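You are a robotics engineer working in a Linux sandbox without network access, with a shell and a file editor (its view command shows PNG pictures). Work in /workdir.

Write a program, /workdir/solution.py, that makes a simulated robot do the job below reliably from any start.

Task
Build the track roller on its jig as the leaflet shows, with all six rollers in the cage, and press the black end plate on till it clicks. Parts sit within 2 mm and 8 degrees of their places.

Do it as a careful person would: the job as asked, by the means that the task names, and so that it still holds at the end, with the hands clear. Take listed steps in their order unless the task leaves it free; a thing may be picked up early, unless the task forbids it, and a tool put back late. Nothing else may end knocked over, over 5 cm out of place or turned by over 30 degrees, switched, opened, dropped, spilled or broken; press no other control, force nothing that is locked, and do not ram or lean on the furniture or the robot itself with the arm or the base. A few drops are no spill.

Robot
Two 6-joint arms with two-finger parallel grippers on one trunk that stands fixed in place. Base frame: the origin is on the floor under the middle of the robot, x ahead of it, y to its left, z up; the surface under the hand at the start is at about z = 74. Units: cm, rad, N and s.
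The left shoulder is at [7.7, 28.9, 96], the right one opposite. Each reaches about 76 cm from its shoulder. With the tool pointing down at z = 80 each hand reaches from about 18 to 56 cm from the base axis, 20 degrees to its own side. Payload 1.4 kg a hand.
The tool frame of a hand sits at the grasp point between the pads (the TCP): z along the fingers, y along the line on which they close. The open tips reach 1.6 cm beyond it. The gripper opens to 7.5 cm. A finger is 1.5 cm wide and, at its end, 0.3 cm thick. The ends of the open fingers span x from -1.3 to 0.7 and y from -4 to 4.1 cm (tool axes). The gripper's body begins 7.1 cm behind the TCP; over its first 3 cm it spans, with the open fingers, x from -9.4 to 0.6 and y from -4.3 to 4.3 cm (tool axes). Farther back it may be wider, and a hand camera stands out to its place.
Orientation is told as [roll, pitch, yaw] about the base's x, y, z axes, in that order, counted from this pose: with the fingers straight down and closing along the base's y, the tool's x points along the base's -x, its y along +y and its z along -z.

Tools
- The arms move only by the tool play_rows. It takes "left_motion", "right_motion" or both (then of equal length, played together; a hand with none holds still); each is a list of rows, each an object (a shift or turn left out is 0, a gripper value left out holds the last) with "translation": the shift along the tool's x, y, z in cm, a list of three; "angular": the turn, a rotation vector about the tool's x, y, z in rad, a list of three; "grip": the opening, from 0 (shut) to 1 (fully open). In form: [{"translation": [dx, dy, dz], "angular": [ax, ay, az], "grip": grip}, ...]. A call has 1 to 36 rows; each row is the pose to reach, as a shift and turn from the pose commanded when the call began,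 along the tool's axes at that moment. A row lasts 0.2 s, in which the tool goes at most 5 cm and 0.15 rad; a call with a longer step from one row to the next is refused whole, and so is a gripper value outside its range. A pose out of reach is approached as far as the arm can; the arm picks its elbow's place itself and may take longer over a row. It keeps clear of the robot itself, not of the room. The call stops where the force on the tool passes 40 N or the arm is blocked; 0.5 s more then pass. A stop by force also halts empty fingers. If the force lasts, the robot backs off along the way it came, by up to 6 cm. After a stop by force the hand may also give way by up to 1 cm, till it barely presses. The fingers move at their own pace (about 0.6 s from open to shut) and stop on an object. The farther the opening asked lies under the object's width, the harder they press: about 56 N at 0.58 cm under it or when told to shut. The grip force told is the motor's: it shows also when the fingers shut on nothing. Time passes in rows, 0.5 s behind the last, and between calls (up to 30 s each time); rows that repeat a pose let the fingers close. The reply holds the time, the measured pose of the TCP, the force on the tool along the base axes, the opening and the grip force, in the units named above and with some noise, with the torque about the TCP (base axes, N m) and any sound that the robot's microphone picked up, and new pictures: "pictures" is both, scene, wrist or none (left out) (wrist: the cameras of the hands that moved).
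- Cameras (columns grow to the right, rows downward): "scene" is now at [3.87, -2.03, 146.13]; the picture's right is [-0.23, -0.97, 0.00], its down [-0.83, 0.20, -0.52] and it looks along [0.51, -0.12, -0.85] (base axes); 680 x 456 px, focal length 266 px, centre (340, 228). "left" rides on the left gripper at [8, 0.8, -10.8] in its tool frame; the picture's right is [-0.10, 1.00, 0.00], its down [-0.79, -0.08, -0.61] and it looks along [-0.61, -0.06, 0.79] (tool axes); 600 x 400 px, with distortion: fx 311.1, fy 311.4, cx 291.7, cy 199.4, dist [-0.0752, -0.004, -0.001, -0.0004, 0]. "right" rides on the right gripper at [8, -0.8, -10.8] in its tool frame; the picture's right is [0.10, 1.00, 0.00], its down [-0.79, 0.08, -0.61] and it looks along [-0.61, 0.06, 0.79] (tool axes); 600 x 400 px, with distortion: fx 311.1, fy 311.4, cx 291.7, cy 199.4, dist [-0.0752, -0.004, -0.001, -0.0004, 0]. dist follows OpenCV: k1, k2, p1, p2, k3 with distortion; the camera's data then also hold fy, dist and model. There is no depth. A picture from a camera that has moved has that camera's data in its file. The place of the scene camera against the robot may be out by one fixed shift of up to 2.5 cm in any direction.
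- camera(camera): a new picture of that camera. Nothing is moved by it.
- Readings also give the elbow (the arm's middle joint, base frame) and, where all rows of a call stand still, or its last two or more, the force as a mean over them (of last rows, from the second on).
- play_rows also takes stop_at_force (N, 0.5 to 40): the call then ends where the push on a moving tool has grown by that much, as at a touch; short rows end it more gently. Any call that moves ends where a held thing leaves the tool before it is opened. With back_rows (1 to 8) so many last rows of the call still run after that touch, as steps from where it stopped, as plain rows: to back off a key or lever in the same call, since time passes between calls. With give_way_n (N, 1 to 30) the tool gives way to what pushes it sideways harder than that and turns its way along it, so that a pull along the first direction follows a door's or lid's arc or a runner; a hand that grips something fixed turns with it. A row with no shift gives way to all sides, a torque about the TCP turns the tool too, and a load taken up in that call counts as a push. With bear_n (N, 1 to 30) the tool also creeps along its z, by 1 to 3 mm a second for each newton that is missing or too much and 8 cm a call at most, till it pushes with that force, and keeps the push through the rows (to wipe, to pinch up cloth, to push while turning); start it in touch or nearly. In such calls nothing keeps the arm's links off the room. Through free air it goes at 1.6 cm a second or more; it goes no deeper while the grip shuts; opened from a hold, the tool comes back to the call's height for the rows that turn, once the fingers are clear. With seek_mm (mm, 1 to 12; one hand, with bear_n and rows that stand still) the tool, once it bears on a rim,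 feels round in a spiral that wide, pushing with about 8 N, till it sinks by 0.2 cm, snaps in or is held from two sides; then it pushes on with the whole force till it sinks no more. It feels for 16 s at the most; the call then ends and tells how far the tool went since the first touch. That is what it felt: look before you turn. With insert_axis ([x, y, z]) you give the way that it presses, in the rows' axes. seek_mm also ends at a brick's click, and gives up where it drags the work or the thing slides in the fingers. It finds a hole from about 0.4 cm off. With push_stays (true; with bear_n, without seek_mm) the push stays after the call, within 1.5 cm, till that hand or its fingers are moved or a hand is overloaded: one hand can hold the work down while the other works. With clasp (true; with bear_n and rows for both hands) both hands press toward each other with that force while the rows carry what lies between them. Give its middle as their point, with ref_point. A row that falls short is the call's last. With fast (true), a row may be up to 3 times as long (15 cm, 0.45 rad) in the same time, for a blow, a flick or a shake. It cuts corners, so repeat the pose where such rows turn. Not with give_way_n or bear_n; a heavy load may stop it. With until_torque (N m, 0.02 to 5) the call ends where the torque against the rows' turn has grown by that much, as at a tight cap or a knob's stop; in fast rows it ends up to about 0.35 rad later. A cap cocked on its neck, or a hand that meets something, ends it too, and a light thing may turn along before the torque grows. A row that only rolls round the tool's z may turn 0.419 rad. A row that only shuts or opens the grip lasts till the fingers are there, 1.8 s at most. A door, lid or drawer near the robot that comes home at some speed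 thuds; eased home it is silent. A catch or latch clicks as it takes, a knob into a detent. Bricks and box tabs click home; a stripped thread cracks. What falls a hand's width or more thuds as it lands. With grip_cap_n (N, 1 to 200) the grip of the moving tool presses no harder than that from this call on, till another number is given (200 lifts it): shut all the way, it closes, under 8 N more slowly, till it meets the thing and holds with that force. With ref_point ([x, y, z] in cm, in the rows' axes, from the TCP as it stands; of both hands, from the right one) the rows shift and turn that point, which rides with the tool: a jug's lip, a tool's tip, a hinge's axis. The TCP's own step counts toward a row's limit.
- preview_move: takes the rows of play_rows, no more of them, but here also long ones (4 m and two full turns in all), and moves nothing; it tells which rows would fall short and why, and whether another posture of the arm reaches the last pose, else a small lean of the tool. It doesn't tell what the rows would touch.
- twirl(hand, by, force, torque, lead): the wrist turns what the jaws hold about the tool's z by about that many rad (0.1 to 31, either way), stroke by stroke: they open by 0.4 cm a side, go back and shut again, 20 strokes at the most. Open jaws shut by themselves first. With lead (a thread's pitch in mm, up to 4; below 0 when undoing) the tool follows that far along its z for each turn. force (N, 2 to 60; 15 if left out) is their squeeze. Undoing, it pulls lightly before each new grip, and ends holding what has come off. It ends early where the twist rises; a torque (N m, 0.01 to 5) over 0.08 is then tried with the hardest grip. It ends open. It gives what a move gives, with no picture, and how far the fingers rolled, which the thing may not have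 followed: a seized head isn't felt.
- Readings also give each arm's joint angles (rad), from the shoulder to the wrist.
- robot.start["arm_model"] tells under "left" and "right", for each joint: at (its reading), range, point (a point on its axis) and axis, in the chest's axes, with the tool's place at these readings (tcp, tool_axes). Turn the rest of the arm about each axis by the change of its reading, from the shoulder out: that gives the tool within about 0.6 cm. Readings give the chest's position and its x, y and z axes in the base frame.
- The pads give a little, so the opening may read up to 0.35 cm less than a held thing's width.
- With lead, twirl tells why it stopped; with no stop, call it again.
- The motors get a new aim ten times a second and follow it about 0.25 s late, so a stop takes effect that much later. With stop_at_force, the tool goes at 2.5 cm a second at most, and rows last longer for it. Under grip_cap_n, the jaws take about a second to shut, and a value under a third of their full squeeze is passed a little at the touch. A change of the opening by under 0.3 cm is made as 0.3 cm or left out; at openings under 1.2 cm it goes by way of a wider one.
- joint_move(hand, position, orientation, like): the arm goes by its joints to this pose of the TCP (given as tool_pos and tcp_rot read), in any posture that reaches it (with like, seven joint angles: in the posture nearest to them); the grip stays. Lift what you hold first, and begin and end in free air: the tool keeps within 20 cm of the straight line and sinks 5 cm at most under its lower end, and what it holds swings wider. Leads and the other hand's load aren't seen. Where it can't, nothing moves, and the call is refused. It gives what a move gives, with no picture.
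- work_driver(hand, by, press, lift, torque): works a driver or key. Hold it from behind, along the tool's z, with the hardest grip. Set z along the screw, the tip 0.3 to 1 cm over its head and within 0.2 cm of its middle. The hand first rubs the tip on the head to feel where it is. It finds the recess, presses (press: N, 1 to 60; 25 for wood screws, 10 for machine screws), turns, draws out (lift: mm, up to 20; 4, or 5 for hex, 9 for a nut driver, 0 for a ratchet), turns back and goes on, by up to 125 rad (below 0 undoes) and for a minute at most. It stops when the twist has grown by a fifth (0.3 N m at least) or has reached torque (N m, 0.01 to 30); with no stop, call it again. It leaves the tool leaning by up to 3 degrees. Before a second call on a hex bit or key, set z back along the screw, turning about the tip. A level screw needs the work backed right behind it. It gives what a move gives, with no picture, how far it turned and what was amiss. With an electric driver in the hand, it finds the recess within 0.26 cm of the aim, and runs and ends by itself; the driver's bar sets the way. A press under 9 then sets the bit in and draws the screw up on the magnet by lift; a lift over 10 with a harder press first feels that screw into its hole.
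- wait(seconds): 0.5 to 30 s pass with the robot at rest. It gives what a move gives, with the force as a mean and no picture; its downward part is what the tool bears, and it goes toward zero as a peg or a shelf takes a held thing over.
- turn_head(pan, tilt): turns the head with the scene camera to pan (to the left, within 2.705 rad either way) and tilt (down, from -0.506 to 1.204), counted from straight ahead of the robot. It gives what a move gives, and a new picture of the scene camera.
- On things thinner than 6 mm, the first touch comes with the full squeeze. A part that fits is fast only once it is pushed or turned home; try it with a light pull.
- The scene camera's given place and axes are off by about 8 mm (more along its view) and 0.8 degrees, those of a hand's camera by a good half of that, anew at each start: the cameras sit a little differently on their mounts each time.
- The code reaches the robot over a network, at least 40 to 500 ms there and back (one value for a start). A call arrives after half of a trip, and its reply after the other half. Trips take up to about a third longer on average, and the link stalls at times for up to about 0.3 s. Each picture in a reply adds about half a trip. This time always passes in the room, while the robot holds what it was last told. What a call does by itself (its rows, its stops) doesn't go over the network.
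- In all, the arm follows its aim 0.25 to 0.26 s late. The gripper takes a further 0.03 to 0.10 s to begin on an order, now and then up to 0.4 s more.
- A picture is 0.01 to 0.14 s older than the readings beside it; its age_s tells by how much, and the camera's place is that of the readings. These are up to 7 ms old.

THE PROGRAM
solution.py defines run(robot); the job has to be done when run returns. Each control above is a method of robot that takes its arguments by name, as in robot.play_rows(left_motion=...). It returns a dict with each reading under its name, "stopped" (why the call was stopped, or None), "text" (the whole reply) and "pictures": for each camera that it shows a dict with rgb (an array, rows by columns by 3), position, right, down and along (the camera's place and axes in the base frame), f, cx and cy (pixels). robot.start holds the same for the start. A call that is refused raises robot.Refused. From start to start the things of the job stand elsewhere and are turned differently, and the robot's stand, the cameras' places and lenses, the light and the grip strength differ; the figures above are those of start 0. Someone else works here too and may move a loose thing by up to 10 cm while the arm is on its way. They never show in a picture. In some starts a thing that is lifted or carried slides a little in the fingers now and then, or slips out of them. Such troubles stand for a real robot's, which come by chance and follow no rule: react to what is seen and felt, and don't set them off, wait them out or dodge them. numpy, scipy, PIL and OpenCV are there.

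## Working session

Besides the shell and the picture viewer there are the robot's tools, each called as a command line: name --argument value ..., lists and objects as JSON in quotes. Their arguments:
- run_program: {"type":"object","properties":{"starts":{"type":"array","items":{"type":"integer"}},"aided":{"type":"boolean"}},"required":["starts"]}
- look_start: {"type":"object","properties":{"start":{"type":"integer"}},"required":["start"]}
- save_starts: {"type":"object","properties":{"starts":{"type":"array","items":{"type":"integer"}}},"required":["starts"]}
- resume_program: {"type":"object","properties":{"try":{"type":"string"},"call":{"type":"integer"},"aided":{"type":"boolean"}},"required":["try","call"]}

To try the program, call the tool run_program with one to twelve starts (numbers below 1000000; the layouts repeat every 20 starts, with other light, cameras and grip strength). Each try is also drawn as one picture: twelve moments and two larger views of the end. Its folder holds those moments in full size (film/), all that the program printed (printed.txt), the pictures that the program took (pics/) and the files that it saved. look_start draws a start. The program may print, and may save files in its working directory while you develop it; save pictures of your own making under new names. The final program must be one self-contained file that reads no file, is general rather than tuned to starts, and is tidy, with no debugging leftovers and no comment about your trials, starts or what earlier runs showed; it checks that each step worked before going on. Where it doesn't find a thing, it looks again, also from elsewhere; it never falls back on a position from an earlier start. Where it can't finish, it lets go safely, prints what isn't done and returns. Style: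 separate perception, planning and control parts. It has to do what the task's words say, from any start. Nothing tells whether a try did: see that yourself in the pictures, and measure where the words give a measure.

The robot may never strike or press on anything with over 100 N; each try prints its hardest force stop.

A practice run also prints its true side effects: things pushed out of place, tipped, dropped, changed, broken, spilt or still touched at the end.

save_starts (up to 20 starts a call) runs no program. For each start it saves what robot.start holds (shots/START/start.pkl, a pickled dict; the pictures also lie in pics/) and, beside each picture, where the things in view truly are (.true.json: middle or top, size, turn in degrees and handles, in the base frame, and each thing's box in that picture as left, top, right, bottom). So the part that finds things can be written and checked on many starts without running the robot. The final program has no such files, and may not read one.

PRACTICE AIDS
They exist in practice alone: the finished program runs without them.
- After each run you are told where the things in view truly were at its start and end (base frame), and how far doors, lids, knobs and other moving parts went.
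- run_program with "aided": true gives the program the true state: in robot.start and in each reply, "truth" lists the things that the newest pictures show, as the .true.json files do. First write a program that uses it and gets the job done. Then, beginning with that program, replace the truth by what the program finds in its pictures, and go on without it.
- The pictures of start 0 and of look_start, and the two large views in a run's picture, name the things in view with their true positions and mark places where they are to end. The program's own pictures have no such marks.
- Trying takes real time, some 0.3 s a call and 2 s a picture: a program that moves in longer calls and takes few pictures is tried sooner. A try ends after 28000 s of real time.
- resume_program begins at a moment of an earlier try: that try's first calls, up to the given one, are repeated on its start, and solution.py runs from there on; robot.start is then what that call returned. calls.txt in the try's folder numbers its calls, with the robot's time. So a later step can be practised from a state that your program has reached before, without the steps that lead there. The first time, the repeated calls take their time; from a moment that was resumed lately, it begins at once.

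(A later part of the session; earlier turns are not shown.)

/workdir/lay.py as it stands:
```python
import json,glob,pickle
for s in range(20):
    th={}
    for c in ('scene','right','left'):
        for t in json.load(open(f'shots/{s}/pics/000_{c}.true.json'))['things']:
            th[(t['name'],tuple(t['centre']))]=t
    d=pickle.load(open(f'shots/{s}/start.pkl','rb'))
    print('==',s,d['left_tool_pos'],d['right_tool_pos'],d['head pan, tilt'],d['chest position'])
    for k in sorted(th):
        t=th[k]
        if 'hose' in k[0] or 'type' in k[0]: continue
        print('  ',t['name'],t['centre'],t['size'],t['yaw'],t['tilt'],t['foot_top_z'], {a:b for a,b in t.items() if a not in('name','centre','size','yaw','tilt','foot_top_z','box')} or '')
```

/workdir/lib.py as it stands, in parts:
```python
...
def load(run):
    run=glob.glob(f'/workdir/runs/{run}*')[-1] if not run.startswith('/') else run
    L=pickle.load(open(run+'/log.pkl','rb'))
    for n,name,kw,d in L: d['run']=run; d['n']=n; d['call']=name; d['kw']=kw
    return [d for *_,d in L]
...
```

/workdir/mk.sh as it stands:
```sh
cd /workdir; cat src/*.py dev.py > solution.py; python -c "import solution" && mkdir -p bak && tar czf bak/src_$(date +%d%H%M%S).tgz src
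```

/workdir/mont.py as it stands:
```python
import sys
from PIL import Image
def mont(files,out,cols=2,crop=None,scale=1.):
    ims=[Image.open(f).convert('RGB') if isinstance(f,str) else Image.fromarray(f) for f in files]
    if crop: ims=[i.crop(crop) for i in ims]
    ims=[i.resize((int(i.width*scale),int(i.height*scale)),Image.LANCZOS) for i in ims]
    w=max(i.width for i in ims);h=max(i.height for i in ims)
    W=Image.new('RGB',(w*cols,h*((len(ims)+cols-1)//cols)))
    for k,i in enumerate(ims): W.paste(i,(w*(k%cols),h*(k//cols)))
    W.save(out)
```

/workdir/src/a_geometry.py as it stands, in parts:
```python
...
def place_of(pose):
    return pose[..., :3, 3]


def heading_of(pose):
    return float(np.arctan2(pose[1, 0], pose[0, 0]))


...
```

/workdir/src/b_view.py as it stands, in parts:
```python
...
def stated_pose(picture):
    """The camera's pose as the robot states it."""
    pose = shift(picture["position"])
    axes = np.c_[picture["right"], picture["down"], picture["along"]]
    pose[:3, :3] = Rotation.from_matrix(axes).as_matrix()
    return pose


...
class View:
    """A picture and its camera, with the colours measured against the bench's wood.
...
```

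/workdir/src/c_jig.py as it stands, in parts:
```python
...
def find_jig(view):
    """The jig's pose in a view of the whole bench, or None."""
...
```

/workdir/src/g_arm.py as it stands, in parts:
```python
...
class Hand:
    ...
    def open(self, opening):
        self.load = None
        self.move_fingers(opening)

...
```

```bash
cd /workdir; python lay.py | sed -n '/^== 4 /,/^== 5 /p' | cut -c1-130; for r in 036_start1064 035_start424 032_start404; do echo $r; grep -h 'TAKE' runs/$r/printed.txt | cut -c1-90; done; cat src/f_plan.py | sed -n 1,400p
```

```text
== 4 [26.91, 5.3, 99.26] [30.95, -24.44, 102.34] [-0.281, 1.127] [-0.01, -0.01, 96.01]
   bearing roller [24.6, 0.1, 75.0] [1.2, 1.2, 2.0] -124.0 0 [74.0, 76.0] 
   bearing roller [32.1, -27.2, 75.0] [1.2, 1.2, 2.0] -135.0 0 [74.0, 76.0] 
   bearing roller [46.1, -20.5, 75.0] [1.2, 1.2, 2.0] 173.0 0 [74.0, 76.0] 
   bearing roller [50.4, -0.2, 75.0] [1.2, 1.2, 2.0] 174.0 0 [74.0, 76.0] 
   bearing roller [51.2, -17.0, 75.0] [1.2, 1.2, 2.0] 131.0 0 [74.0, 76.0] 
   black end plate [45.3, -13.0, 74.4] [5.2, 5.2, 0.8] -12.0 0 [74.0, 74.8] 
   brass cage [42.4, 4.7, 74.9] [4.5, 4.5, 1.8] 153.0 0 [74.0, 75.8] 
   flanged inner race [44.1, -28.2, 75.8] [5.2, 5.2, 3.7] -156.0 0 [74.0, 77.7] 
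   roller block [32.3, -20.0, 74.6] [8.0, 11.6, 1.2] -90.0 0 [74.0, 75.2] 
   steel tyre [33.3, 3.5, 75.2] [5.9, 5.9, 2.4] 74.0 0 [74.0, 76.3] 
== 5 [29.6, 26.23, 96.58] [29.52, -40.92, 96.32] [0.375, 1.002] [-0.02, -0.01, 96.0]
036_start1064
035_start424
032_start404


# ======================================================================================
# Planning
# ======================================================================================

TILTS = np.radians([-33, -24, -12, 0, 8, 15, 22, 29, 36, 43, 50])
RIGHTING_TILTS = np.radians([(-25, 50), (-21, 53), (-17, 55)])
RISE = 2.5
WORK_OPENING, PRESS_FORCE = 3.0, 30
ROLLER_TOLERANCE = 0.175


def hand_points(opening):
    """Points on the skin of the hand, in the tool's frame, densest at the fingertips. Given
    several openings, the fingers are there at each."""
    points = []
    for z in (TIP, 1.3, 1.0, 0.6, 0.1, -0.5, -1.2, -2.0, -2.7, -3.8, -4.7, -6.0):
        xs = np.linspace(finger_back(z), TIP_FRONT, 4 if z > 0 else 6)
        points += [(x, side * (gap / 2 + depth), z) for x, gap, side, depth
                   in product(xs, np.atleast_1d(opening), (1, -1), (0, finger_thickness(z)))]
    points += [(x, y, -7.1) for x in (-9.4, -6, -3, TIP_FRONT) for y in (-4.4, -2, 0, 2, 4.4)]
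    points += [(x, y, z) for x, z in ((4, -10.1), (8, -10.1), (10.1, -12.2), (9, -15))
               for y in (-2.9, 0, 2.9)]
    points += [(-4.4 + 3.5 * x, 3.5 * y, z) for x, y, _ in spoke(np.arange(8) * np.pi / 4)
               for z in (-13, -18, -23)]
    return np.array(points)


def skin(opening, load=None):
    """Points on the hand and on the part it holds, in the tool's frame."""
    return np.vstack([hand_points(opening)] + ([carry(load.pose, load.kind.skin)] if load else []))


def stand_off(model, tool, points):
    """How far the tool has to move out to pass the platform on its way up or down."""
    spots = model.on_base(tool[None], points)
    low = spots[spots[..., 2] < PLATFORM_TOP + 0.5]
    return float(np.max(PLATFORM + 2.3 - low[:, 0], initial=0))


def way_up(tools):
    """From where a hand comes down, for each cm of height: from straight above, or along
    its fingers if they lean far back, as they do to reach under something."""
    return np.where(tools[..., 2, :1] > 0.48, tools[..., :3, 2] / tools[..., 2, 2:3], Z)


def grasp_pose(kind, foot, yaw, tilt):
    """The tool pose(s) that hold a part whose underside is at foot."""
    yaw, tilt = np.broadcast_arrays(yaw, tilt)
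    pad = 0.05 + 0.2 * np.clip(tilt / 0.5, -1, 1)
    if kind is FALLEN_ROLLER:
        pad = np.where(tilt <= RIGHTING_TILTS[-1, 0], 0.35, pad - 0.3)
    ahead = TIP * np.sin(tilt) - pad * np.cos(tilt)
    below = TIP * np.cos(tilt) + np.maximum(TIP_FRONT * np.sin(tilt), TIP_BACK * np.sin(tilt))
    point = foot - ahead[..., None] * spoke(yaw) + (kind.grip_height + below)[..., None] * Z
    return hand_pose(point, yaw, tilt)


def grasp_yaws(kind, pose):
    """The turns of the hand at which the fingers may take a part."""
    if kind.facets:
        return heading_of(pose) + np.arange(kind.facets) * 2 * np.pi / kind.facets
    return np.radians(np.arange(0, 360, 10))


@dataclass
class Move:
    """A way to take a thing and put it down: the arm, its yaw and tilt at either end, and
    where the part is to be."""

    cost: float
    side: str = None
    take: tuple = None
    put: tuple = None
    goal: np.ndarray = None


class Planner:
    """Chooses arms, grasps and paths that keep clear of the bench's things. It shuns poses
    like those in failures."""

    TOO_COSTLY = 12.0

    def __init__(self, bench, models):
        self.bench, self.models = bench, models
        self.failures = {side: [] for side in models}

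    def reach_cost(self, side, tools, rise):
        model = self.models[side]
        angles = model.angles(np.stack([tools, shift(rise * Z) @ tools]))
        slack = model.kin.slack(angles).min(0)
        contorted = (0.5 * angles[0, :, 4] ** 2
                     + 5 * ramp(-angles[0, :, 1], 0.35, 0.55) * ramp(angles[0, :, 2], 1.9, 2.15))
        return np.where(slack > 0.035, 2 * np.exp(-np.abs(slack) / 0.12) + contorted, np.inf)

    def clearance(self, side, tools, points, without=None):
        """How far the points keep from known solids, and how far above unknown things.
        The robot itself insists on a gap at the platform."""
        spots = carried(tools, points)
        room = np.where(points[:, 2] < -3, spots[..., 2] - TABLE - 0.5, 9).min(1)
        for solid in self.bench.solids(without):
            near = solid.beyond(place_of(tools)) < 18
            if near.any():
                room[near] = np.minimum(room[near], solid.distance(spots[near]).min(1))
        for height in (0, 2.2):
            raised = shift(height * way_up(tools)) @ tools
            true, reckoned = off_platform(self.models[side].on_base(raised, points))
            gap = np.where(points[:, 2] < -4, 1.5, 0.9)
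            room = np.minimum(room, np.minimum(true - 0.4, reckoned - gap).min(1))
        heights = self.bench.grid.lookup(self.bench.heights, spots)
        return room, np.where(heights > 0, spots[..., 2] - TABLE - heights, 9).min(1)

    def sight_cost(self, side, tools, point, without=None):
        """Above zero where something stands between the camera and the point."""
        model = self.models[side]
        eyes = place_of(tools @ model.mount())
        rays = point + (eyes[:, None] - point) * np.linspace(0.1, 1, 25)[:, None]
        room = np.min([solid.distance(rays) for solid in self.bench.solids(without)]
                      + [off_platform(rays - model.origin) - 0.5], axis=0)
        return ramp(-room.min(1), -1.0, 0.0)

    def cost(self, side, tools, opening, without=None, rise=6.0, dip=3.5):
        """How awkward each pose is for an arm; infinite where it can't be taken. dip: how far
        the hand may go below the height that unknown things could have."""
        costs = self.reach_cost(side, tools, rise)
        able = np.isfinite(costs)
        if able.any():
            room, headroom = self.clearance(side, tools[able], hand_points(opening), without)
            cramped = 0.8 / (np.clip(room, 0, 2) + 0.1) + 2 * np.maximum(1.5 - headroom, 0)
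            costs[able] += np.where((room > 0.12) & (headroom > -dip), cramped, np.inf)
        for failed in self.failures[side]:
            alike = np.einsum("nij,ij->n", tools[:, :3, :3], failed[:3, :3]) > 1 + 2 * np.cos(0.4)
            costs += 2.0 * (alike & (apart(place_of(tools), place_of(failed)) < 3.5))
        return costs

    def grasp_costs(self, side, kind, pose, tilts, opening, without=None):
        """For each tilt, the least cost of holding a part at pose, and the yaw for it."""
        yaws = grasp_yaws(kind, pose)
        tools = grasp_pose(kind, place_of(pose), yaws, tilts[:, None]).reshape(-1, 4, 4)
        costs = self.cost(side, tools, opening, without)
        raised = shift(2 * Z) @ tools
        costs += 2 * self.sight_cost(side, raised, place_of(pose) + (kind.height + 1) * Z, without)
        if apart(place_of(pose), self.bench.axis) < 3:
            jig = invert(raised @ self.models[side].mount()) @ self.bench.jig
            costs += 3 * ramp(-jig[:, 1, 3] / jig[:, 2, 3], 0.38, 0.6)
        costs = costs.reshape(len(tilts), -1)
        return costs.min(1), yaws[costs.argmin(1)]

    def mounting(self, thing, last_side=None):
        """The best move of a part onto the jig. A roller is best seen with the hand upright."""
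        kind = thing.kind
        if kind is FALLEN_ROLLER or thing.askew or self.bench.failures_at(thing.foot) > 3:
            return Move(np.inf)
        goals = [seat @ shift(kind.fall * Z) for seat in self.bench.seats(kind)]
        dislike = np.where(TILTS < 0.55, 3 * np.tan(0.6 + np.clip(TILTS, 0, 0.55)) - 2, np.inf)
        return self.transfer(thing, goals, last_side, dislike if kind is ROLLER else 0)

    def transfer(self, thing, goals, last_side=None, dislike=0):
        """The best move of a thing to one of the goal poses. dislike: a cost for each tilt."""
        best, kind = Move(np.inf), thing.kind
        openings = [release_opening(kind)] + [kind.grip_width] * (kind is ROLLER)
        for side in self.models:
            take, take_yaws = self.grasp_costs(side, kind, thing.pose, TILTS, kind.opening, thing)
            take += 4 * (TILTS - 0.1) ** 2 + dislike + 0.5 * (side != last_side)
            for goal in goals if np.isfinite(take).any() else ():
                put, put_yaws = self.grasp_costs(side, kind, goal, TILTS, openings, thing)
                k = np.argmin(take + put)
                if take[k] + put[k] < best.cost:
                    best = Move(take[k] + put[k], side,
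                                (take_yaws[k], TILTS[k]), (put_yaws[k], TILTS[k]), goal)
        return best

    def righting(self, thing):
        """The best move that stands a fallen roller up, by tilting the hand that holds it."""
        best, (first, last) = Move(np.inf), RIGHTING_TILTS.T
        yaws = np.radians(np.arange(0, 360, 15))
        for side in self.models:
            take, take_yaws = self.grasp_costs(side, FALLEN_ROLLER,
                                               thing.pose, first, ROLLER.opening, thing)
            for k in np.flatnonzero(np.isfinite(take)):
                for spot in self.free_spots(thing, 16):
                    tools = righted_pose(first[k], spot, yaws, last[k])
                    put = (self.cost(side, tools, ROLLER.opening, thing)
                           + 0.03 * apart(spot, thing.foot))
                    if take[k] + put.min() < best.cost:
                        best = Move(take[k] + put.min(), side, (take_yaws[k], first[k]),
                                    (yaws[put.argmin()], last[k]), upright(spot))
        return best

    def free_spots(self, thing, count):
        """Places on the bare table, within easy reach, with the most room round them."""
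        bench = self.bench
        cells = bench.grid.points(TABLE)[::8, ::8]
        room = np.min([bench.distance_to((bench.heights > 0) | bench.scenery)[::8, ::8]]
                      + [solid.beyond(cells) for solid in bench.solids(thing)], axis=0)
        reach = np.min([np.abs(apart(cells, model.kin.base) - 38)
                        for model in self.models.values()], axis=0)
        room = np.minimum(room, bench.from_edge(cells) - 2)
        fit = ((room > thing.kind.radius + 2.5) & (cells[..., 0] > PLATFORM + 10)
               & (apart(cells, bench.axis) > 11) & (bench.beyond_bay(cells) < -5)
               & bench.in_range(cells))
        worth = (np.minimum(room, 8) - 0.5 * np.maximum(reach - 4, 0)
                 - 0.1 * apart(cells, thing.foot))
        spots = []
        for spot in cells[fit][np.argsort(-worth[fit])]:
            if len(spots) < count and all(apart(spot, other) > 4 for other in spots + [thing.foot]):
                spots.append(spot)
        return spots

    def relay(self, thing, last_side=None):
        """The best move to a free spot, from where the next one will be easier."""
        goals = []
        for spot in self.free_spots(thing, 16):
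            shoulder = min((model.kin.base for model in self.models.values()),
                           key=lambda base: apart(base, spot))
            goals.append(upright(spot, np.arctan2(*(spot - shoulder)[1::-1])))
        if thing.kind is FALLEN_ROLLER:
            goals.sort(key=lambda goal: min(
                self.grasp_costs(side, thing.kind, goal,
                                 RIGHTING_TILTS[:, 0], ROLLER.opening, thing)[0].min()
                for side in self.models))
        return self.transfer(thing, goals[:4], last_side)

    def rescue(self, thing):
        """The arm and tool pose that take a part across its level diameter, however it lies, so
        that a tilt of the hand will set it up. A roller may have to be pinched lengthwise
        instead, or with the edges of the fingers."""
        kind, pose = thing.part, thing.as_part.pose
        small = kind is ROLLER
        turns, tilts, bites, slides = grid_of(
            np.radians(np.arange(0, 360, 10)), np.radians(np.arange(-35, 56, 5)),
            (-0.2, 0, 0.2, 0.4, 0.7), (0, -0.35, 0.35) if small else 0)
        yaws = heading_of(pose) + turns
        axes = pose[:3, 2] @ hand_pose(0 * Z, yaws, tilts)[:, :3, :3]
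        skew = np.abs(axes[:, 1])
        lengthwise = (np.abs(np.sin(turns)) > 0.99) & (skew > 0.5) & small
        upright_tilts = np.arctan2(-axes[:, 0], -axes[:, 2])
        dislike = np.select([skew < 0.12, lengthwise],
                            [3 * (upright_tilts - 0.1) ** 2 + 20 * skew, 12], np.inf)
        dislike += (np.interp(bites, (-0.2, 0.2, 0.7), (30 if small else np.inf, 3, 0))
                    + 8 * np.abs(slides))
        grips = carry(pose, np.outer(np.where(lengthwise, kind.height / 2, kind.waist), Z))
        tools = (hand_pose(grips, yaws, tilts)
                 @ shift(np.outer(bites - TIP, Z) + np.outer(slides, X)))
        tools, dislike = tools[np.isfinite(dislike)], dislike[np.isfinite(dislike)]
        costs = {side: dislike + self.cost(side, tools, rescue_opening(kind), thing)
                 for side in self.models}
        return self.cheapest(dict.fromkeys(costs, tools), costs)

    def shoving(self, thing):
        """The arm, and the tool's first and last pose, for pushing a roller out of a tight
        spot with the shut fingertips; Nones if there is no way."""
        ways, lengths, sides, turns, tilts = grid_of(
            np.radians(np.arange(0, 360, 12)), (1.3, 3.0, 6.0), (0, -0.5, 0.5, -0.9, 0.9),
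            np.arange(4) * np.pi / 2, np.radians([-20, 0, 29]))
        ahead, foot = spoke(ways), self.bench.ground(thing.middle)
        if thing.part is not ROLLER or thing.middle[2] > foot[2] + 1.5:
            return None, None
        track = foot + 0.3 * Z + np.linspace(0, 1, 9)[:, None, None] * lengths[:, None] * ahead
        room = np.min([self.bench.from_edge(track) - 4]
                      + [solid.beyond(track)
                         for solid in self.bench.solids(thing) if solid.top > foot[2]], axis=0)
        free = room.min(0) > min(room[0, 0], 1.0) - 0.1
        dislike = (3 * np.maximum(3 - room[-1], 0) + 0.3 * lengths
                   + 3 * np.abs(sides) + 4 * (tilts - 0.1) ** 2)
        tools = (hand_pose(foot + sides[:, None] * np.cross(Z, ahead), ways + turns, tilts)
                 @ shift(-TIP * Z))
        tools = shift(np.outer(0.35 + TIP_FRONT * np.abs(np.sin(tilts)), Z)) @ tools
        strokes = (shift(np.linspace(-1.9, lengths - 1.2, 5)[..., None] * ahead) @ tools)[:, free]
        costs = {side: dislike[free]
                 + np.max([self.cost(side, poses, 0, thing) for poses in strokes], axis=0)
                 for side in self.models}
        return self.cheapest(dict.fromkeys(costs, strokes[[0, -1]].swapaxes(0, 1)), costs)

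    def unloading(self, side, load):
        """The tool pose that puts the held part on a free spot, as upright as may be; or None."""
        yaws, tilts = grid_of(np.radians(np.arange(0, 360, 20)),
                              np.radians(np.arange(-70, 76, 2.5)))
        tools = hand_pose(0 * Z, yaws, tilts)
        parts = tools @ load.pose
        hand, part = (carried(*points)[..., 2].min(1) for points in (
            (tools, hand_points(FULL_OPENING)), (parts, load.kind.skin)))
        falls = np.maximum(part - hand + np.where(np.abs(tilts - 0.15) < 0.7, 0.15, 0.9), 0)
        leans = np.arccos(np.clip(parts[:, 2, 2], -1, 1))
        if load.kind is ROLLER:
            leans = np.minimum(leans, np.abs(leans - np.pi / 2) + 0.5)
        dislike = 10 * leans + 30 * np.maximum(leans - 1.15, 0) + 3 * falls
        tools = shift(np.outer(falls - part, Z) - place_of(parts) * (X + Y)) @ tools
        likely = dislike < dislike.min() + 4
        spots = self.free_spots(Thing(load.kind, upright(self.bench.axis)), 12)
        if not spots:
            return None
        tools = np.vstack([shift(spot) @ tools[likely] for spot in spots])
        costs = (np.tile(dislike[likely], len(spots))
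                 + self.cost(side, tools, rescue_opening(load.kind)))
        return self.cheapest({side: tools}, {side: costs})[1]

    def over_work(self, height, opening, last_side=None, angle=0.0, line=0 * Z):
        """The arm and upright tool pose with the fingertips about the jig's axis, at a height
        over the table, from which the hand can still turn by angle. line: the way along which
        the fingers should close."""
        yaws = np.radians(np.arange(0, 360, 10))
        tools = hand_pose(self.bench.axis + (height + TIP) * Z, yaws, 0 * yaws)
        costs = {side: 0.5 * (side != last_side) + 20 * (spoke(yaws) @ line) ** 2
                 + np.max([self.cost(side, shift(0.6 * Z) @ tools @ turn(2, -turned), opening)
                           for turned in (0, angle)], axis=0)
                 for side in self.models}
        return self.cheapest(dict.fromkeys(costs, tools), costs)

    @staticmethod
    def cheapest(tools, costs):
        """The arm and pose of the least cost; Nones if no arm can take any."""
        least, side = min((costs[side].min(initial=np.inf), side) for side in costs)
        return (side, tools[side][costs[side].argmin()]) if np.isfinite(least) else (None, None)

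    def sweep(self):
        """Points whose close views cover the job's part of the bench, the nearest first."""
        points = carry(self.bench.jig, [(x, y, 0) for x in (-20, -7, 9) for y in (-17, 0, 17)])
        points[:, 0] = np.maximum(points[:, 0], PLATFORM + 5)
        return [point + 5 * Z for point in points]

    def aimed(self, side, point, yaws, tilts, aims):
        """Tool poses in which the point lies at aims, given in the camera's frame."""
        return hand_pose(point, yaws, tilts) @ shift(-carry(self.models[side].mount(), aims))

    def viewpoint(self, point, reach, last_side=None, without=None, avoid=()):
        """The arm and tool pose for a steep, close look at what is within reach of a point, not
        from the places in avoid."""
        yaws, tilts, slopes, ranges = grid_of(
            np.radians(np.arange(0, 360, 15)), np.radians(np.arange(-25, 51, 12.5)),
            (-0.3, -0.17), max(17.5, 2.2 * reach) + np.array([0, 3.5, 7.5]))
        tools, costs = {}, {}
        for side, model in self.models.items():
            tools[side] = self.aimed(side, point, yaws, tilts,
                                     ranges[:, None] * (Z + np.outer(slopes, Y)))
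            eyes = place_of(tools[side] @ model.mount())
            costs[side] = (self.cost(side, tools[side], FULL_OPENING, None, RISE, 0) + 0.15 * ranges
                           + 3 * apart(eyes, point) / np.maximum(eyes[:, 2] - point[2], 1)
                           + 8 * self.sight_cost(side, tools[side], point, without)
                           + sum(4 * ramp(-np.linalg.norm(eyes - eye, axis=1), -12, -4)
                                 for eye in avoid)
                           + 1.5 * (side != last_side))
        return self.cheapest(tools, costs)

    def tour(self, side, count, rng):
        """Tool poses from which the arm's camera sees the jig in many different ways."""
        yaws, tilts, across, down, ranges = rng.uniform(
            (-np.pi, -0.4, -0.35, -0.38, 18), (np.pi, 0.6, 0.35, -0.25, 27), (4000, 5)).T
        aims = unit(np.c_[across, down, np.ones_like(down)]) * ranges[:, None]
        tools = self.aimed(side, self.bench.axis + Z, yaws, tilts, aims)
        tools = tools[self.reach_cost(side, tools, RISE) < 1.5]
        room, headroom = self.clearance(side, tools, hand_points(FULL_OPENING))
        tools = tools[(room > 3.0) & (headroom > 3.5) & (tools[:, 2, 3] > TABLE + 9)][:count]
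        return tools[np.argsort(self.models[side].angles(tools)[:, 5])]

    def route(self, side, start, end, opening, load=None):
        """Joint rows from start to end, lifted over whatever is between. load: the part
        that rides with the tool."""
        model, bench = self.models[side], self.bench
        first, last = model.tool(start), model.tool(end)
        count = int(max(np.abs(end - start).max() / 0.07,
                        1.2 * np.linalg.norm(place_of(last - first)) / 2.2)) + 2
        angles = np.linspace(start, end, count)
        tools = np.array([model.tool(row) for row in angles])
        points = skin(opening, load)
        spots = carried(tools, points)
        tallest = max([kind.height for kind in PARTS
                       if bench.missing(kind) - (load is not None and kind is load.kind)] + [2.0])
        heights = bench.grid.lookup(ndimage.maximum_filter(bench.heights, 11), spots)
        roof = TABLE + np.maximum(heights, tallest)
        roof[model.on_base(tools, points)[..., 0].min(0) < PLATFORM + 1.9] = PLATFORM_TOP + 0.8
        roof += 2.5 if load is None else 1.4
        for solid in bench.solids():
            roof = np.where(solid.beyond(spots) < 2.0, np.maximum(roof, solid.top + 2.5), roof)
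        needed = np.maximum(roof - spots[..., 2], 0).max(1)
        steps = np.abs(np.arange(count) - np.arange(count)[:, None])
        lifts = (needed - 1.0 * np.maximum(steps - 1, 0)).max(1)
        up, down = (np.arange(0, lifts[k], 1.0) for k in (0, -1))
        path = np.vstack([shift(np.outer(up, Z)) @ first, shift(np.outer(lifts, Z)) @ tools,
                          shift(np.outer(down[::-1], Z)) @ last])
        return list(np.clip(model.angles(path), *(model.kin.limits + [0.01, -0.01]).T))[1:]


def release_opening(kind):
    return kind.grip_width + 0.6 if kind is ROLLER else kind.opening


def rescue_opening(kind):
    return min(2 * kind.radius + 2.0, FULL_OPENING)


def righted_pose(first_tilt, spot, yaw, tilt):
    """The tool pose(s) that stand a fallen roller, taken at first_tilt, on its edge at spot."""
    middle = carry(invert(grasp_pose(FALLEN_ROLLER, 0 * Z, 0.0, first_tilt)), ROLLER.radius * Z)
    lean = np.pi / 2 - (tilt - first_tilt)
    height = ROLLER.height / 2 * np.cos(lean) + ROLLER.radius * np.sin(lean)
    return hand_pose(spot + height * Z + 0 * spoke(yaw), yaw, tilt) @ shift(-middle)
```

```bash
cd /workdir; for r in 036_start1064 035_start424 032_start404; do echo $r; ls runs/$r | tr '\n' ' '; done; echo; cat ev.py; python ev.py 036_start1064 'TAKE|MISHAP' 120; python ev.py 035_start424 'TAKE|MISHAP' 120;  python ev.py 032_start404 'TAKE|MISHAP' 120; head -c 600 runs/046_start1864/calls.txt; cat t48.py; cat lib.py | head -60
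```

```text
036_start1064
calls.txt film film.png pics printed.txt solution.py 035_start424
calls.txt dbg.txt film film.png log.pkl pics printed.txt solution.py 032_start404
calls.txt dbg.txt film film.png log.pkl pics printed.txt solution.py 
# usage: ev.py runprefix : condensed events
import sys,glob,re
for r in sorted(glob.glob(f'/workdir/runs/{sys.argv[1]}*')):
    print('==',r.split('/')[-1],open(r+'/printed.txt').read().strip()[-200:])
    for l in open(r+'/dbg.txt'):
        if re.search(sys.argv[2] if len(sys.argv)>2 else 'MISHAP|STOP|felt|Trace|Error|down',l): print('  ',l.rstrip()[:int(sys.argv[3]) if len(sys.argv)>3 else 150])
== 036_start1064 The track roller is built.
== 035_start424 The track roller is built.
   71 TAKE inner race [45.1 -28.6 74.0] right 1.00 [0.0 8.0] [40.0 8.0]
   103 TAKE cage [43.1 4.7 74.0] right 1.20 [32.9 15.0] [30.5 15.0]
   135 TAKE tyre [34.1 3.4 74.0] right 0.90 [60.0 8.0] [40.0 8.0]
   171 TAKE roller [33.2 -27.6 74.0] right 2.20 [90.0 0.0] [330.0 0.0]
   201 TAKE roller [25.3 -0.0 74.0] right 2.10 [90.0 0.0] [90.0 0.0]
   243 TAKE roller [47.1 -20.7 74.0] right 1.90 [290.0 0.0] [30.0 0.0]
   285 TAKE roller [52.2 -17.2 74.0] right 2.10 [280.0 0.0] [150.0 0.0]
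   321 TAKE roller [51.2 -0.3 74.0] left 3.70 [210.0 -12.0] [210.0 -12.0]
   364 TAKE roller [17.3 -14.2 74.0] right 8.50 [0.0 -33.0] [280.0 -33.0]
   403 TAKE end plate [46.3 -13.2 74.0] right 1.70 [20.0 8.0] [40.0 8.0]
== 032_start404 The track roller is built.
   71 TAKE inner race [45.1 -28.0 74.0] right 1.00 [0.0 8.0] [40.0 8.0]
   101 TAKE cage [43.4 5.2 74.0] right 1.20 [32.6 15.0] [30.0 15.0]
   130 TAKE tyre [34.3 4.1 74.0] right 0.90 [60.0 8.0] [40.0 8.0]
   163 TAKE roller [33.1 -26.9 74.0] right 2.10 [90.0 0.0] [330.0 0.0]
   200 TAKE roller [25.5 0.7 74.0] right 2.10 [80.0 0.0] [90.0 0.0]
   243 TAKE roller [39.3 -25.8 74.0] right 2.30 [100.0 0.0] [30.0 0.0]
   280 TAKE roller [52.2 -16.8 74.0] right 2.00 [290.0 0.0] [150.0 0.0]
   322 TAKE roller [51.4 0.1 74.0] right 3.80 [280.0 -12.0] [280.0 -12.0]
   375 TAKE roller [17.5 -13.0 74.0] left 7.50 [10.0 -33.0] [210.0 -33.0]
   382 MISHAP the left arm was stopped: out of reach
   388 TAKE roller [17.4 -13.4 74.0] left 9.60 [10.0 -33.0] [210.0 -33.0]
   417 MISHAP the left arm was stopped: out of reach
   423 TAKE roller [17.4 -13.4 74.0] left 11.60 [10.0 -33.0] [210.0 -33.0]
   437 MISHAP the left arm was stopped: out of reach
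   445 TAKE roller [17.4 -13.4 74.0] right 6.70 [0.0 -33.0] [310.0 -33.0]
   469 TAKE roller [37.7 8.0 74.0] left 2.50 [50.0 0.0] [210.0 0.0]
   512 TAKE end plate [46.3 -12.6 74.0] right 2.20 [20.0 8.0] [40.0 8.0]
1 4.3 s play_rows
2 10.1 s play_rows
3 11.5 s turn_head
4 14.4 s play_rows
5 22.6 s play_rows
6 26.2 s play_rows
7 27.3 s play_rows
8 30.0 s play_rows
9 33.6 s play_rows
10 34.6 s play_rows
11 38.3 s play_rows
12 42.0 s play_rows
13 43.0 s play_rows
14 45.0 s play_rows
15 48.7 s play_rows
16 49.7 s play_rows
17 52.5 s play_rows
18 56.2 s play_rows
19 57.2 s play_rows
20 60.2 s play_rows
21 63.8 s play_rows
22 64.9 s play_rows
23 67.7 s play_rows
24 71.3 s play_rows
25 72.3 s play_rows
26 74.8 s play_rows
27 78.4 s play_rows
28 79.4 s play_rows
29 83.2 s play_rows
30 86.9 s play_rows
31 87.9 s # usage: t48.py run n... : whole pictures
from lib import *
L=load(sys.argv[1]); ims=[]
for n in sys.argv[2:]:
    d=[d for d in L if d['n']<=int(n) and d['pictures']][-1]; ims.append(label(pic(d)['rgb'].copy(),d['n']))
mont(ims,'a.png',2)
import glob,pickle,json,sys,time
from PIL import Image
from mont import mont
for f in sorted(glob.glob('/workdir/src/*.py')): exec(compile(open(f).read(),f,'exec'))
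np.set_printoptions(precision=3,suppress=True,linewidth=170)
def load(run):
    run=glob.glob(f'/workdir/runs/{run}*')[-1] if not run.startswith('/') else run
    L=pickle.load(open(run+'/log.pkl','rb'))
    for n,name,kw,d in L: d['run']=run; d['n']=n; d['call']=name; d['kw']=kw
    return [d for *_,d in L]
def pic(d,cam=None):
    cam=cam or list(d['pictures'])[0]; p=dict(d['pictures'][cam]); p['rgb']=cv2.imdecode(p['rgb'],1) if 'rgb' in p else np.array(Image.open(sorted(glob.glob(d['run']+'/pics/*scene.png'))[-1]).convert('RGB')); return p
def grey(a,lo,hi): return np.repeat((255*ramp(a,lo,hi)).astype(np.uint8)[...,None],3,2)
def draw(rgb,uvs,box=None,sc=3,cols=((255,0,0),(0,255,0),(255,0,255),(0,255,255),(255,255,0)),gain=1,rad=16):
    x0,y0,x1,y1=[int(v) for v in (box if box is not None else (0,0,rgb.shape[1],rgb.shape[0]))]
    M=np.array([[sc,0,-sc*x0],[0,sc,-sc*y0]],float)
    im=cv2.warpAffine((255*(rgb/255.)**(1/gain)).astype(np.uint8),M,(int((x1-x0)*sc),int((y1-y0)*sc)),flags=cv2.INTER_CUBIC)
    for k,uv in enumerate(uvs):
        for u in np.reshape(uv,(-1,2)):
            if np.all(np.abs(u)<5000): cv2.circle(im,(int(round((u[0]-x0)*sc*16)),int(round((u[1]-y0)*sc*16))),rad,cols[k%len(cols)],-1,cv2.LINE_AA,4)
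    return im
def label(im,t):
    im=np.ascontiguousarray(im); cv2.putText(im,str(t),(3,14),0,0.45,(0,0,0),3); cv2.putText(im,str(t),(3,14),0,0.45,(255,255,0),1); return im
RUNS=sorted(glob.glob('/workdir/runs/01[12]_*'))
def readq(K,d,side):
    T=shift(d[side+'_tool_pos']); T[:3,:3]=Rotation.from_euler('xyz',d[side+'_tcp_rot']).as_matrix(); return K.angles(T@FINGERS_DOWN)
def truth(d):
    t=d['truth']; return t['things'] if isinstance(t,dict) else t
def hovers():
    CAL=pickle.load(open('/workdir/cal.pkl','rb'))
    for run in RUNS:
        L=load(run); b=[t for d in L if 'truth' in d for t in truth(d) if t['name']=='roller block'][0]
        J=upright(np.r_[b['centre'][:2],74],np.radians(b['yaw']+90))@shift([1.5,13.5,0])
        if run.endswith('103'): J=upright([33.8,-1.5,74])
        to=CAL[run]['jig']@invert(J)
        for d in L:
            if isinstance(d['tag'],tuple) and d['pictures']:
                side=list(d['pictures'])[0]; K=Kinematics(L[0],side); A=ArmModel(K,CAL[run][side][0]); A.errors=CAL[run][side][1]; q=readq(K,d,side); p=pic(d)
                ts=[t for t in truth(d) if t['name']==d['tag'][1] and apart(t['centre'],d['tag'][2])<0.5]
                if not ts: continue
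                t=ts[0]; foot=carry(to,np.r_[t['centre'][:2],74.8 if t['foot_top_z'][0]>74.5 else 74])
                yield dict(run=run[-3:],side=side,p=p,view=View(p,A.camera(q)),tool=A.tool(q),name=t['name']+(' lying' if t['tilt']>45 else ''),foot=foot,yaw=np.radians(t['yaw'])+heading_of(to),jig=CAL[run]['jig'],n=d['n'])
def dbg(*a,**k): pass
KINDS={k.name:k for k in PARTS+(FALLEN_ROLLER,)}
def state(name='st305.pkl',run='030*305'):
    s=pickle.load(open('/workdir/'+name,'rb')); B=Bench.__new__(Bench); B.__dict__.update(s['b']); B.grid=Grid((44,0),48,0.2); B.lost=None; B.refuted=[]
    B.loose=[Thing(KINDS[k],*r) for k,*r in s['loose']]; B.built=[Thing(KINDS[k],p,sure=True) for k,p in s['built']]
    st=pickle.load(open('/workdir/shots/0/start.pkl','rb')); M={}
    for side,(mt,e,o) in s['models'].items():
        M[side]=ArmModel(Kinematics(st,side),mt); M[side].errors=e; M[side].origin=o
    return B,Planner(B,M)Traceback (most recent call last):
  File "/workdir/ev.py", line 5, in <module>
    for l in open(r+'/dbg.txt'):
             ~~~~^^^^^^^^^^^^^^
FileNotFoundError: [Errno 2] No such file or directory: '/workdir/runs/036_start1064/dbg.txt'
```

```bash
cd /workdir; ls runs/046_start1864/pics | head -8; cat > t76.py <<'E'
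from lib import *
for r in sorted(glob.glob('runs/'+sys.argv[1]+'*')):
    f=sorted(glob.glob(r+'/pics/*scene.png'))
    f=[x for x in f if not x.split('/')[-1].startswith('000')][0]
    p=json.load(open(f[:-4]+'.json')); p['rgb']=np.array(Image.open(f).convert('RGB'))
    if 'f' not in p: print(p.keys())
    j=find_jig(View(p,stated_pose(p)))
    print(r,place_of(j),np.degrees(heading_of(j)))
E
python t76.py 046; cat replay.py; grep -n 'PLATFORM' src/*.py | cut -c1-150
```

```text
000_left.json
000_left.png
000_right.json
000_right.png
000_scene.json
000_scene.png
004_scene.json
004_scene.png
runs/046_start1801 [45.002  0.151 73.221] -0.3561301542426307
runs/046_start1822 [36.577 -0.935 74.071] -0.3525854854093502
runs/046_start1843 [35.024 -1.555 72.024] 0.13691842215102265
runs/046_start1864 [34.019 -7.796 73.983] -0.5152434818876114
runs/046_start1886 [ 33.162 -10.743  73.829] 0.8900959944929143
runs/046_start1907 [38.194  4.266 73.461] 0.12262849696968904
runs/046_start1929 [39.079  0.297 75.343] -0.6493994268119057
runs/046_start1951 [44.453  7.414 73.842] -0.9823212852810544
runs/046_start1973 [32.853  8.05  73.789] -0.044350056901643745
runs/046_start1994 [49.303  4.795 75.423] 0.5069274709849437
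runs/046_start2017 [44.004  6.717 74.023] 45.00214086409972
runs/046_start2038 [39.754 -6.33  73.252] -0.5520766569421497
# replay(run, upto) -> namespace of that run's solution.py, with its Job at call upto
import glob,pickle,cv2,sys,types,os,numpy as np
class End(BaseException): pass
def replay(run,upto=10**9):
    run=glob.glob(f'/workdir/runs/{run}*')[-1]; L=[d for *_,d in pickle.load(open(run+'/log.pkl','rb'))]
    def full(d):
        d=dict(d); d['pictures']={c:dict(p,rgb=cv2.imdecode(p['rgb'],1)) for c,p in d['pictures'].items()}; return d
    class R:
        start=full(L[0]); n=0; Refused=Exception
        def __getattr__(s,name):
            def f(**k):
                s.n+=1
                if s.n>upto or s.n>=len(L): raise End()
                return full(L[s.n])
            return f
    m=types.ModuleType('sol'); sys.modules['sol']=m; exec(compile(open(run+'/solution.py').read(),'sol','exec'),m.__dict__)
    m.dbg=lambda *a,**k:None; init=m.Job.__init__
    def keep(s,r): m.job=s; init(s,r)
    m.Job.__init__=keep
    try: m.job_run(R())
    except End: pass
    return m
def adopt(m,ns):
    """rebuild bench and planner of replayed module m with the classes of namespace ns"""
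    K={k.name:k for k in ns['PARTS']+(ns['FALLEN_ROLLER'],)}; T=lambda t:ns['Thing'](K[t.kind.name],t.pose,t.score,t.sure)
    B=ns['Bench'].__new__(ns['Bench']); B.__dict__.update(m.job.bench.__dict__); B.loose=[T(t) for t in B.loose]; B.built=[T(t) for t in B.built]; B.refuted=[(T(t),e) for t,e in B.refuted]
    M={}
    for s,h in m.job.mover.hands.items():
        M[s]=ns['ArmModel'].__new__(ns['ArmModel']); M[s].__dict__.update(h.model.__dict__); q=np.array([x[0] for x in M[s].sights]); M[s].origin=(M[s].tool(q)-M[s].kin.tool(q))[:,:3,3].mean(0)
    return B,ns['Planner'](B,M)
src/c_jig.py:92:PLATFORM, PLATFORM_TOP = 16.0, 85.5
src/c_jig.py:119:    return beyond_box(points[..., ::2] - (0, PLATFORM_TOP - 2.75), (PLATFORM, 2.75))
src/e1_survey.py:150:        hidden = cells[..., 0] < PLATFORM + 6
src/e1_survey.py:181:        return ((points[..., 0] > PLATFORM) & (depth > -1) & (depth < 45.5)
src/f_plan.py:38:    low = spots[spots[..., 2] < PLATFORM_TOP + 0.5]
src/f_plan.py:39:    return float(np.max(PLATFORM + 2.3 - low[:, 0], initial=0))
src/f_plan.py:200:        fit = ((room > thing.kind.radius + 2.5) & (cells[..., 0] > PLATFORM + 10)
src/f_plan.py:320:        points[:, 0] = np.maximum(points[:, 0], PLATFORM + 5)
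src/f_plan.py:372:        roof[model.on_base(tools, points)[..., 0].min(0) < PLATFORM + 1.9] = PLATFORM_TOP + 0.8
```

```bash
cd /workdir; sh mk.sh; cat dev.py; cat src/e2_close.py
```

```text
import pickle, time, traceback
np.set_printoptions(precision=2,suppress=True,linewidth=170)
class Log:
    def __init__(s,robot):
        s.r=robot; s.start=robot.start; s.Refused=robot.Refused; s.n=0; s.log=[(0,'start',{},s.strip(robot.start))]; s.lines=[]
    def strip(s,d):
        d=dict(d); d['pictures']={c:{k:(cv2.imencode('.png',v,[cv2.IMWRITE_PNG_COMPRESSION,1])[1] if k=='rgb' else v) for k,v in p.items()} for c,p in (d.get('pictures') or {}).items()}; d['tag']=None; return d
    def __getattr__(s,n):
        def f(*a,**kw):
            s.n+=1; d=getattr(s.r,n)(*a,**kw); s.log.append((s.n,n,kw,s.strip(d)))
            if d.get('stopped'): dbg('STOPPED',d['stopped'])
            return d
        return f
def fmt(a):
    if isinstance(a,(float,np.floating)): return '%.2f'%a
    if isinstance(a,(list,tuple)): return '['+' '.join(fmt(x) for x in a)+']'
    if isinstance(a,np.ndarray): return '['+' '.join('%.1f'%x for x in a.ravel())+']'
    return str(a)
def dbg(*a,**kw):
    d=LOG.log[-1][3]
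    if 'fits' in kw: d.setdefault('fits',[]).extend(kw.pop('fits'))
    d.update(kw)
    if a: LOG.lines.append('%d '%LOG.n+' '.join(fmt(x) for x in a))
job_run=run
def run(robot):
    global LOG
    LOG=Log(robot)
    try: job_run(LOG)
    except Exception: dbg(traceback.format_exc()); print(traceback.format_exc()[-600:])
    finally:
        pickle.dump(LOG.log,open('log.pkl','wb')); open('dbg.txt','w').write('\n'.join(LOG.lines)+'\n')


# ======================================================================================
# Perception: close looks
# ======================================================================================

LEAST_SUPPORT = {RACE: 0.45, CAGE: 0.35, TYRE: 0.35, ROLLER: 0.3, END_PLATE: 0.6}
LEAST_SUPPORT_ON_JIG = {RACE: 0.5, CAGE: 0.45, TYRE: 0.52, ROLLER: 0.4, END_PLATE: 0.6}


def bodies(things, drift=np.eye(4)):
    return [tubes(drift @ thing.pose, thing.kind.body) for thing in things]


def fit_part(view, kind, guess, spread, reach=0.0, heights=(0.0,), blockers=()):
    fitter = OutlineFitter(view, kind.outline, kind.core, blockers)
    return fitter.fit(guess, spread, reach, heights, (3, 2, 2, 2))


def locate(view, kind, guess, blockers=(), turns=(0.0,)):
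    """Fits a part that stands near guess, starting from each of the turns."""
    spread = [0.8, 0.8, 0.01, 0.003, 0.003, 0.1 if kind is CAGE else 1e-4]
    fit = max((fit_part(view, kind, guess @ turn(2, angle), spread, 0.8, blockers=blockers)
               for angle in turns), key=lambda fit: fit.support)
    dbg('locate', kind.name, fit.support, fit.seen, 10 * step_between(guess, fit.pose)[:3], fits=[(kind.name, fit.pose)]) #dbg
    return Fit(upright(place_of(fit.pose), heading_of(fit.pose)), fit.support, fit.seen)


def shows_part(fit, kind, share=1.0):
    return fit.support > share * LEAST_SUPPORT[kind] and fit.seen > 0.3


def round_top(view, channel, roller, radii=(0.1, 0.25, 0.36)):
    """A channel's values on circles at the height of a roller's top."""
    points = np.multiply.outer(radii, spoke(np.arange(24) * np.pi / 12)) + ROLLER.height * Z
    return view.sample(channel, view.pixels(carry(roller, points)))


def has_plain_top(view, roller, steel):
    """Whether there is an even face of steel where the roller's top would be."""
    light, steel = (round_top(view, channel, roller) for channel in (view.light, steel))
    return light.std() < 0.15 * (light.mean() + 0.2) and steel.mean() > 0.75


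def stands_alone(view, roller):
    return round_top(view, view.mirror, roller, (0.75, 0.88)).mean() < 0.42


def without_bolts(view, jig):
    """The view with no metal at the jig's bolts, so that a roller beside one stands alone."""
    view, mirror = copy(view), view.mirror.copy()
    for bolt in carry(jig, WASHERS) * (X + Y) + (PLATE_TOP + ROLLER.height) * Z:
        rim = view.pixels(bolt + 0.8 * spoke(np.arange(16) * np.pi / 8))
        if view.shows(rim).all():
            cv2.fillConvexPoly(mirror, np.rint(rim).astype(np.int32), 0)
    view.mirror = mirror
    return view


def recognise(view, bench, thing, reach):
    """The part, exactly placed, if the view shows it within reach of where it was; or None."""
    kind, view = thing.part, without_bolts(view, bench.jig)
    above = TopView([view], thing.foot, reach + 5, 0.1 if kind is ROLLER else 0.2)
    scores = above.likeness(kind)
    if kind is ROLLER:
        scores = np.maximum(scores, above.lone_disc(thing.foot[2] - TABLE + kind.height))
    peaks = above.peaks(kind, scores * (apart(above.grid.xy, thing.foot) < reach), 0.4)
    dbg('recognise', kind.name, thing.foot, thing.score, [(p.score, p.foot - thing.foot) for p in peaks]) #dbg
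    if not peaks:
        return None
    best = min(peaks, key=lambda peak: apart(peak.foot, thing.foot) - 3 * peak.score)
    foot = bench.ground(best.foot)
    fallen = spot_fallen_roller(view, foot) if kind is ROLLER else None
    if fallen is not None and off_bolts(bench.jig, place_of(fallen)) > 1.1:
        return Thing(FALLEN_ROLLER, fallen, sure=True)
    fit = locate(view, kind, upright(foot), bodies(bench.built) + [tubes(bench.jig, JIG_BODY)],
                 np.radians([0, 15, 30, -15] if kind is CAGE else [0]))
    if kind is ROLLER and not (has_plain_top(view, fit.pose, view.mirror)
                               and stands_alone(view, fit.pose)
                               and off_bolts(bench.jig, place_of(fit.pose)) > 0.9):
        return None
    return Thing(kind, fit.pose, sure=True) if shows_part(fit, kind) else None


def relocate(view, bench, thing):
    """A known part's pose in the terms of the view, or None if it has gone. Where the view
    can't tell, the pose stands."""
    top = thing.foot + thing.kind.height * Z
    if not in_sight(view, top[None], view.blockers[1:] + bodies(bench.built))[0]:
        return thing.pose
    if thing.kind is FALLEN_ROLLER:
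        pose = spot_fallen_roller(view, thing.foot)
        if pose is not None and apart(place_of(pose), thing.foot) < 0.8:
            return pose @ turn(2, np.pi * ((invert(thing.pose) @ pose)[0, 0] < 0))
        spine = carry(thing.pose, np.linspace(-0.7 * X, 0.7 * X, 8) + ROLLER.radius * Z)
        return thing.pose if view.sample(view.mirror, view.pixels(spine)).mean() > 0.5 else None
    fit = locate(view, thing.kind, thing.pose, bodies(bench.built))
    return fit.pose if shows_part(fit, thing.kind, 0.75) else None


def triangulate(view, seen, known):
    """A part seen at a slant lies somewhere along the line of sight: where that passes closest
    to the point at which the part is known to stand."""
    sight = unit(carry(seen, Z) - view.eye)
    return shift((known - place_of(seen)) @ sight * sight) @ seen


def sight_jig(view, bench, blockers=()):
    """How the jig shows in a close view; None if it doesn't."""
    fit = OutlineFitter(view, jig_outline, JIG_BODY, bodies(bench.built) + list(blockers)).fit(
        bench.jig, [0.25, 0.25, 0.2, 0.01, 0.01, 0.01], 0.5, windows=(4, 3, 2, 2))
    dbg(fits=[('jig', fit.pose)]) #dbg
    if fit.seen > 0.3: dbg('jig', fit.support, fit.seen, step_between(bench.jig, fit.pose) * [10, 10, 10, 57, 57, 57]) #dbg
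    return fit if fit.support > 0.55 and fit.seen > 0.3 else None


def sight_load(view, kind, guess, loose, blockers=()):
    """The held part's pose, or None if it doesn't show. It is looked for close to guess first.
    loose: it may have slid between the fingers."""
    small, spin = kind is ROLLER, 0.03 if kind is CAGE else 1e-4
    snug = [0.15, 0.06, 0.02, 0.004, 0.004, spin]
    slid = [0.3, 0.04, 0.15, 0.006, 0.01 if small else 0.03, spin]
    shifted = [guess @ swivel(kind.grip_height * Z, turn(1, swing)) @ shift(height * Z)
               for swing, height in product((-0.12, 0, 0.12), (-0.4, 0, 0.4))]
    for starts, spread, reach, share in (([guess], slid if loose else snug, 0.25, 1.0),
                                         ([guess] if small else shifted, slid, 0.7, 1.25)):
        fit = max((fit_part(view, kind, start, spread, reach, blockers=blockers)
                   for start in starts),
                  key=lambda fit: fit.support)
        dbg('load', fit.support, fit.seen, step_between(guess, fit.pose) * [10, 10, 10, 57, 57, 57], reach, fits=[(kind.name, fit.pose)]) #dbg
        if (shows_part(fit, kind, share)
                and (not small or round_top(view, view.mirror, fit.pose).mean() > 0.65)):
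            return fit.pose
    return None


def sight_tyre(view, jig, blockers):
    """How far the seated tyre lies off the jig's axis."""
    seat = jig @ shift(TYRE.seat * Z)
    fit = fit_part(view, TYRE, seat, [0.1, 0.1, 0.01, 0.002, 0.002, 1e-4], 0.2, blockers=blockers)
    dbg('gap', fit.support, 10 * (place_of(fit.pose) - place_of(seat)), fits=[('tyre', fit.pose)]) #dbg
    return (place_of(fit.pose) - place_of(seat)) * shows_part(fit, TYRE)


def cage_turn(start, end):
    """The least angle that turns a cage's pockets from one pose to the other."""
    return wrap(heading_of(invert(start) @ end), np.pi / 3)


def sight_cage(view, jig, bench, blockers=()):
    """By what angle the cage in the tyre has turned; 0 if the view doesn't tell."""
    drift, fits = jig @ invert(bench.jig), []
    around = [thing for thing in bench.built if thing.kind is not CAGE]
    for angle in np.radians(np.arange(-24, 31, 6)):
        turned = drift @ swivel(bench.axis, turn(2, angle))
        hiding = bodies(around, turned) + list(blockers)
        fitter = OutlineFitter(view, prong_tips_outline, (), hiding)
        fits.append(fitter.fit(turned @ bench.cage.pose, [0.05, 0.05, 0.01, 0.002, 0.002, 0.1],
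                               windows=(3, 2, 2)))
    fit = max(fits, key=lambda fit: fit.support * min(fit.seen, 0.7))
    angle = cage_turn(drift @ bench.cage.pose, fit.pose)
    dbg('turned', fit.support, fit.seen, 57.3 * angle) #dbg
    return angle if fit.support > 0.62 and fit.seen > 0.6 else 0.0


def sight_work(view, bench, kind, seats):
    """The part that a steep view, tied to the jig, shows at or over one of the seats; or None."""
    spread = [0.1, 0.1, 0.2, 0.03, 0.03, 0.1 if kind is CAGE else 1e-4]
    around = bodies(thing for thing in bench.built if thing.kind is not ROLLER)
    best, found = LEAST_SUPPORT_ON_JIG[kind], None
    for seat in seats:
        for height in np.array([0, 0.6, 1.0]) * (kind.entry - kind.seat):
            fit = fit_part(view, kind, seat @ shift(height * Z), spread, 0.2, blockers=around)
            solid = kind is not ROLLER or has_plain_top(view, fit.pose, view.steel)
            if solid: dbg('work', kind.name, height, fit.support, fit.seen, step_between(seat, fit.pose) * [10, 10, 10, 57, 57, 57]) #dbg
            worth = fit.support - 0.12 * (height > 0)
            if solid and fit.seen > 0.3 and worth > best:
                best, found = worth, Thing(kind, fit.pose, sure=True)
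    if found: dbg(fits=[(kind.name, found.pose)]) #dbg
    return found


def is_seated(thing, seats):
    """Whether a part on the jig is down on one of the seats, as near as a view can tell."""
    seat = min(seats, key=lambda seat: apart(place_of(seat), thing.foot))
    turned = thing.kind is CAGE and abs(cage_turn(seat, thing.pose)) > 0.11
    proud = thing.foot[2] - seat[2, 3] > 0.6
    return not (turned or proud or apart(place_of(seat), thing.foot) > 0.35)


def sight_seated_roller(views, bench, roller):
    """The exact pose of a roller in its pocket, or None if no view shows it seated there."""
    feet = []
    for view in views:
        found = sight_work(view, bench, ROLLER, [roller.pose])
        if found and is_seated(found, [roller.pose]):
            fit = fit_part(view, ROLLER, roller.pose, [0.2, 0.2, 0.01, 0.003, 0.003, 1e-4], 0.25)
            feet.append(place_of(fit.pose))
    dbg('  feet', *[10 * (foot - roller.foot)[:2] for foot in feet]) #dbg
    return upright(np.median(feet, axis=0)) if feet else None
```

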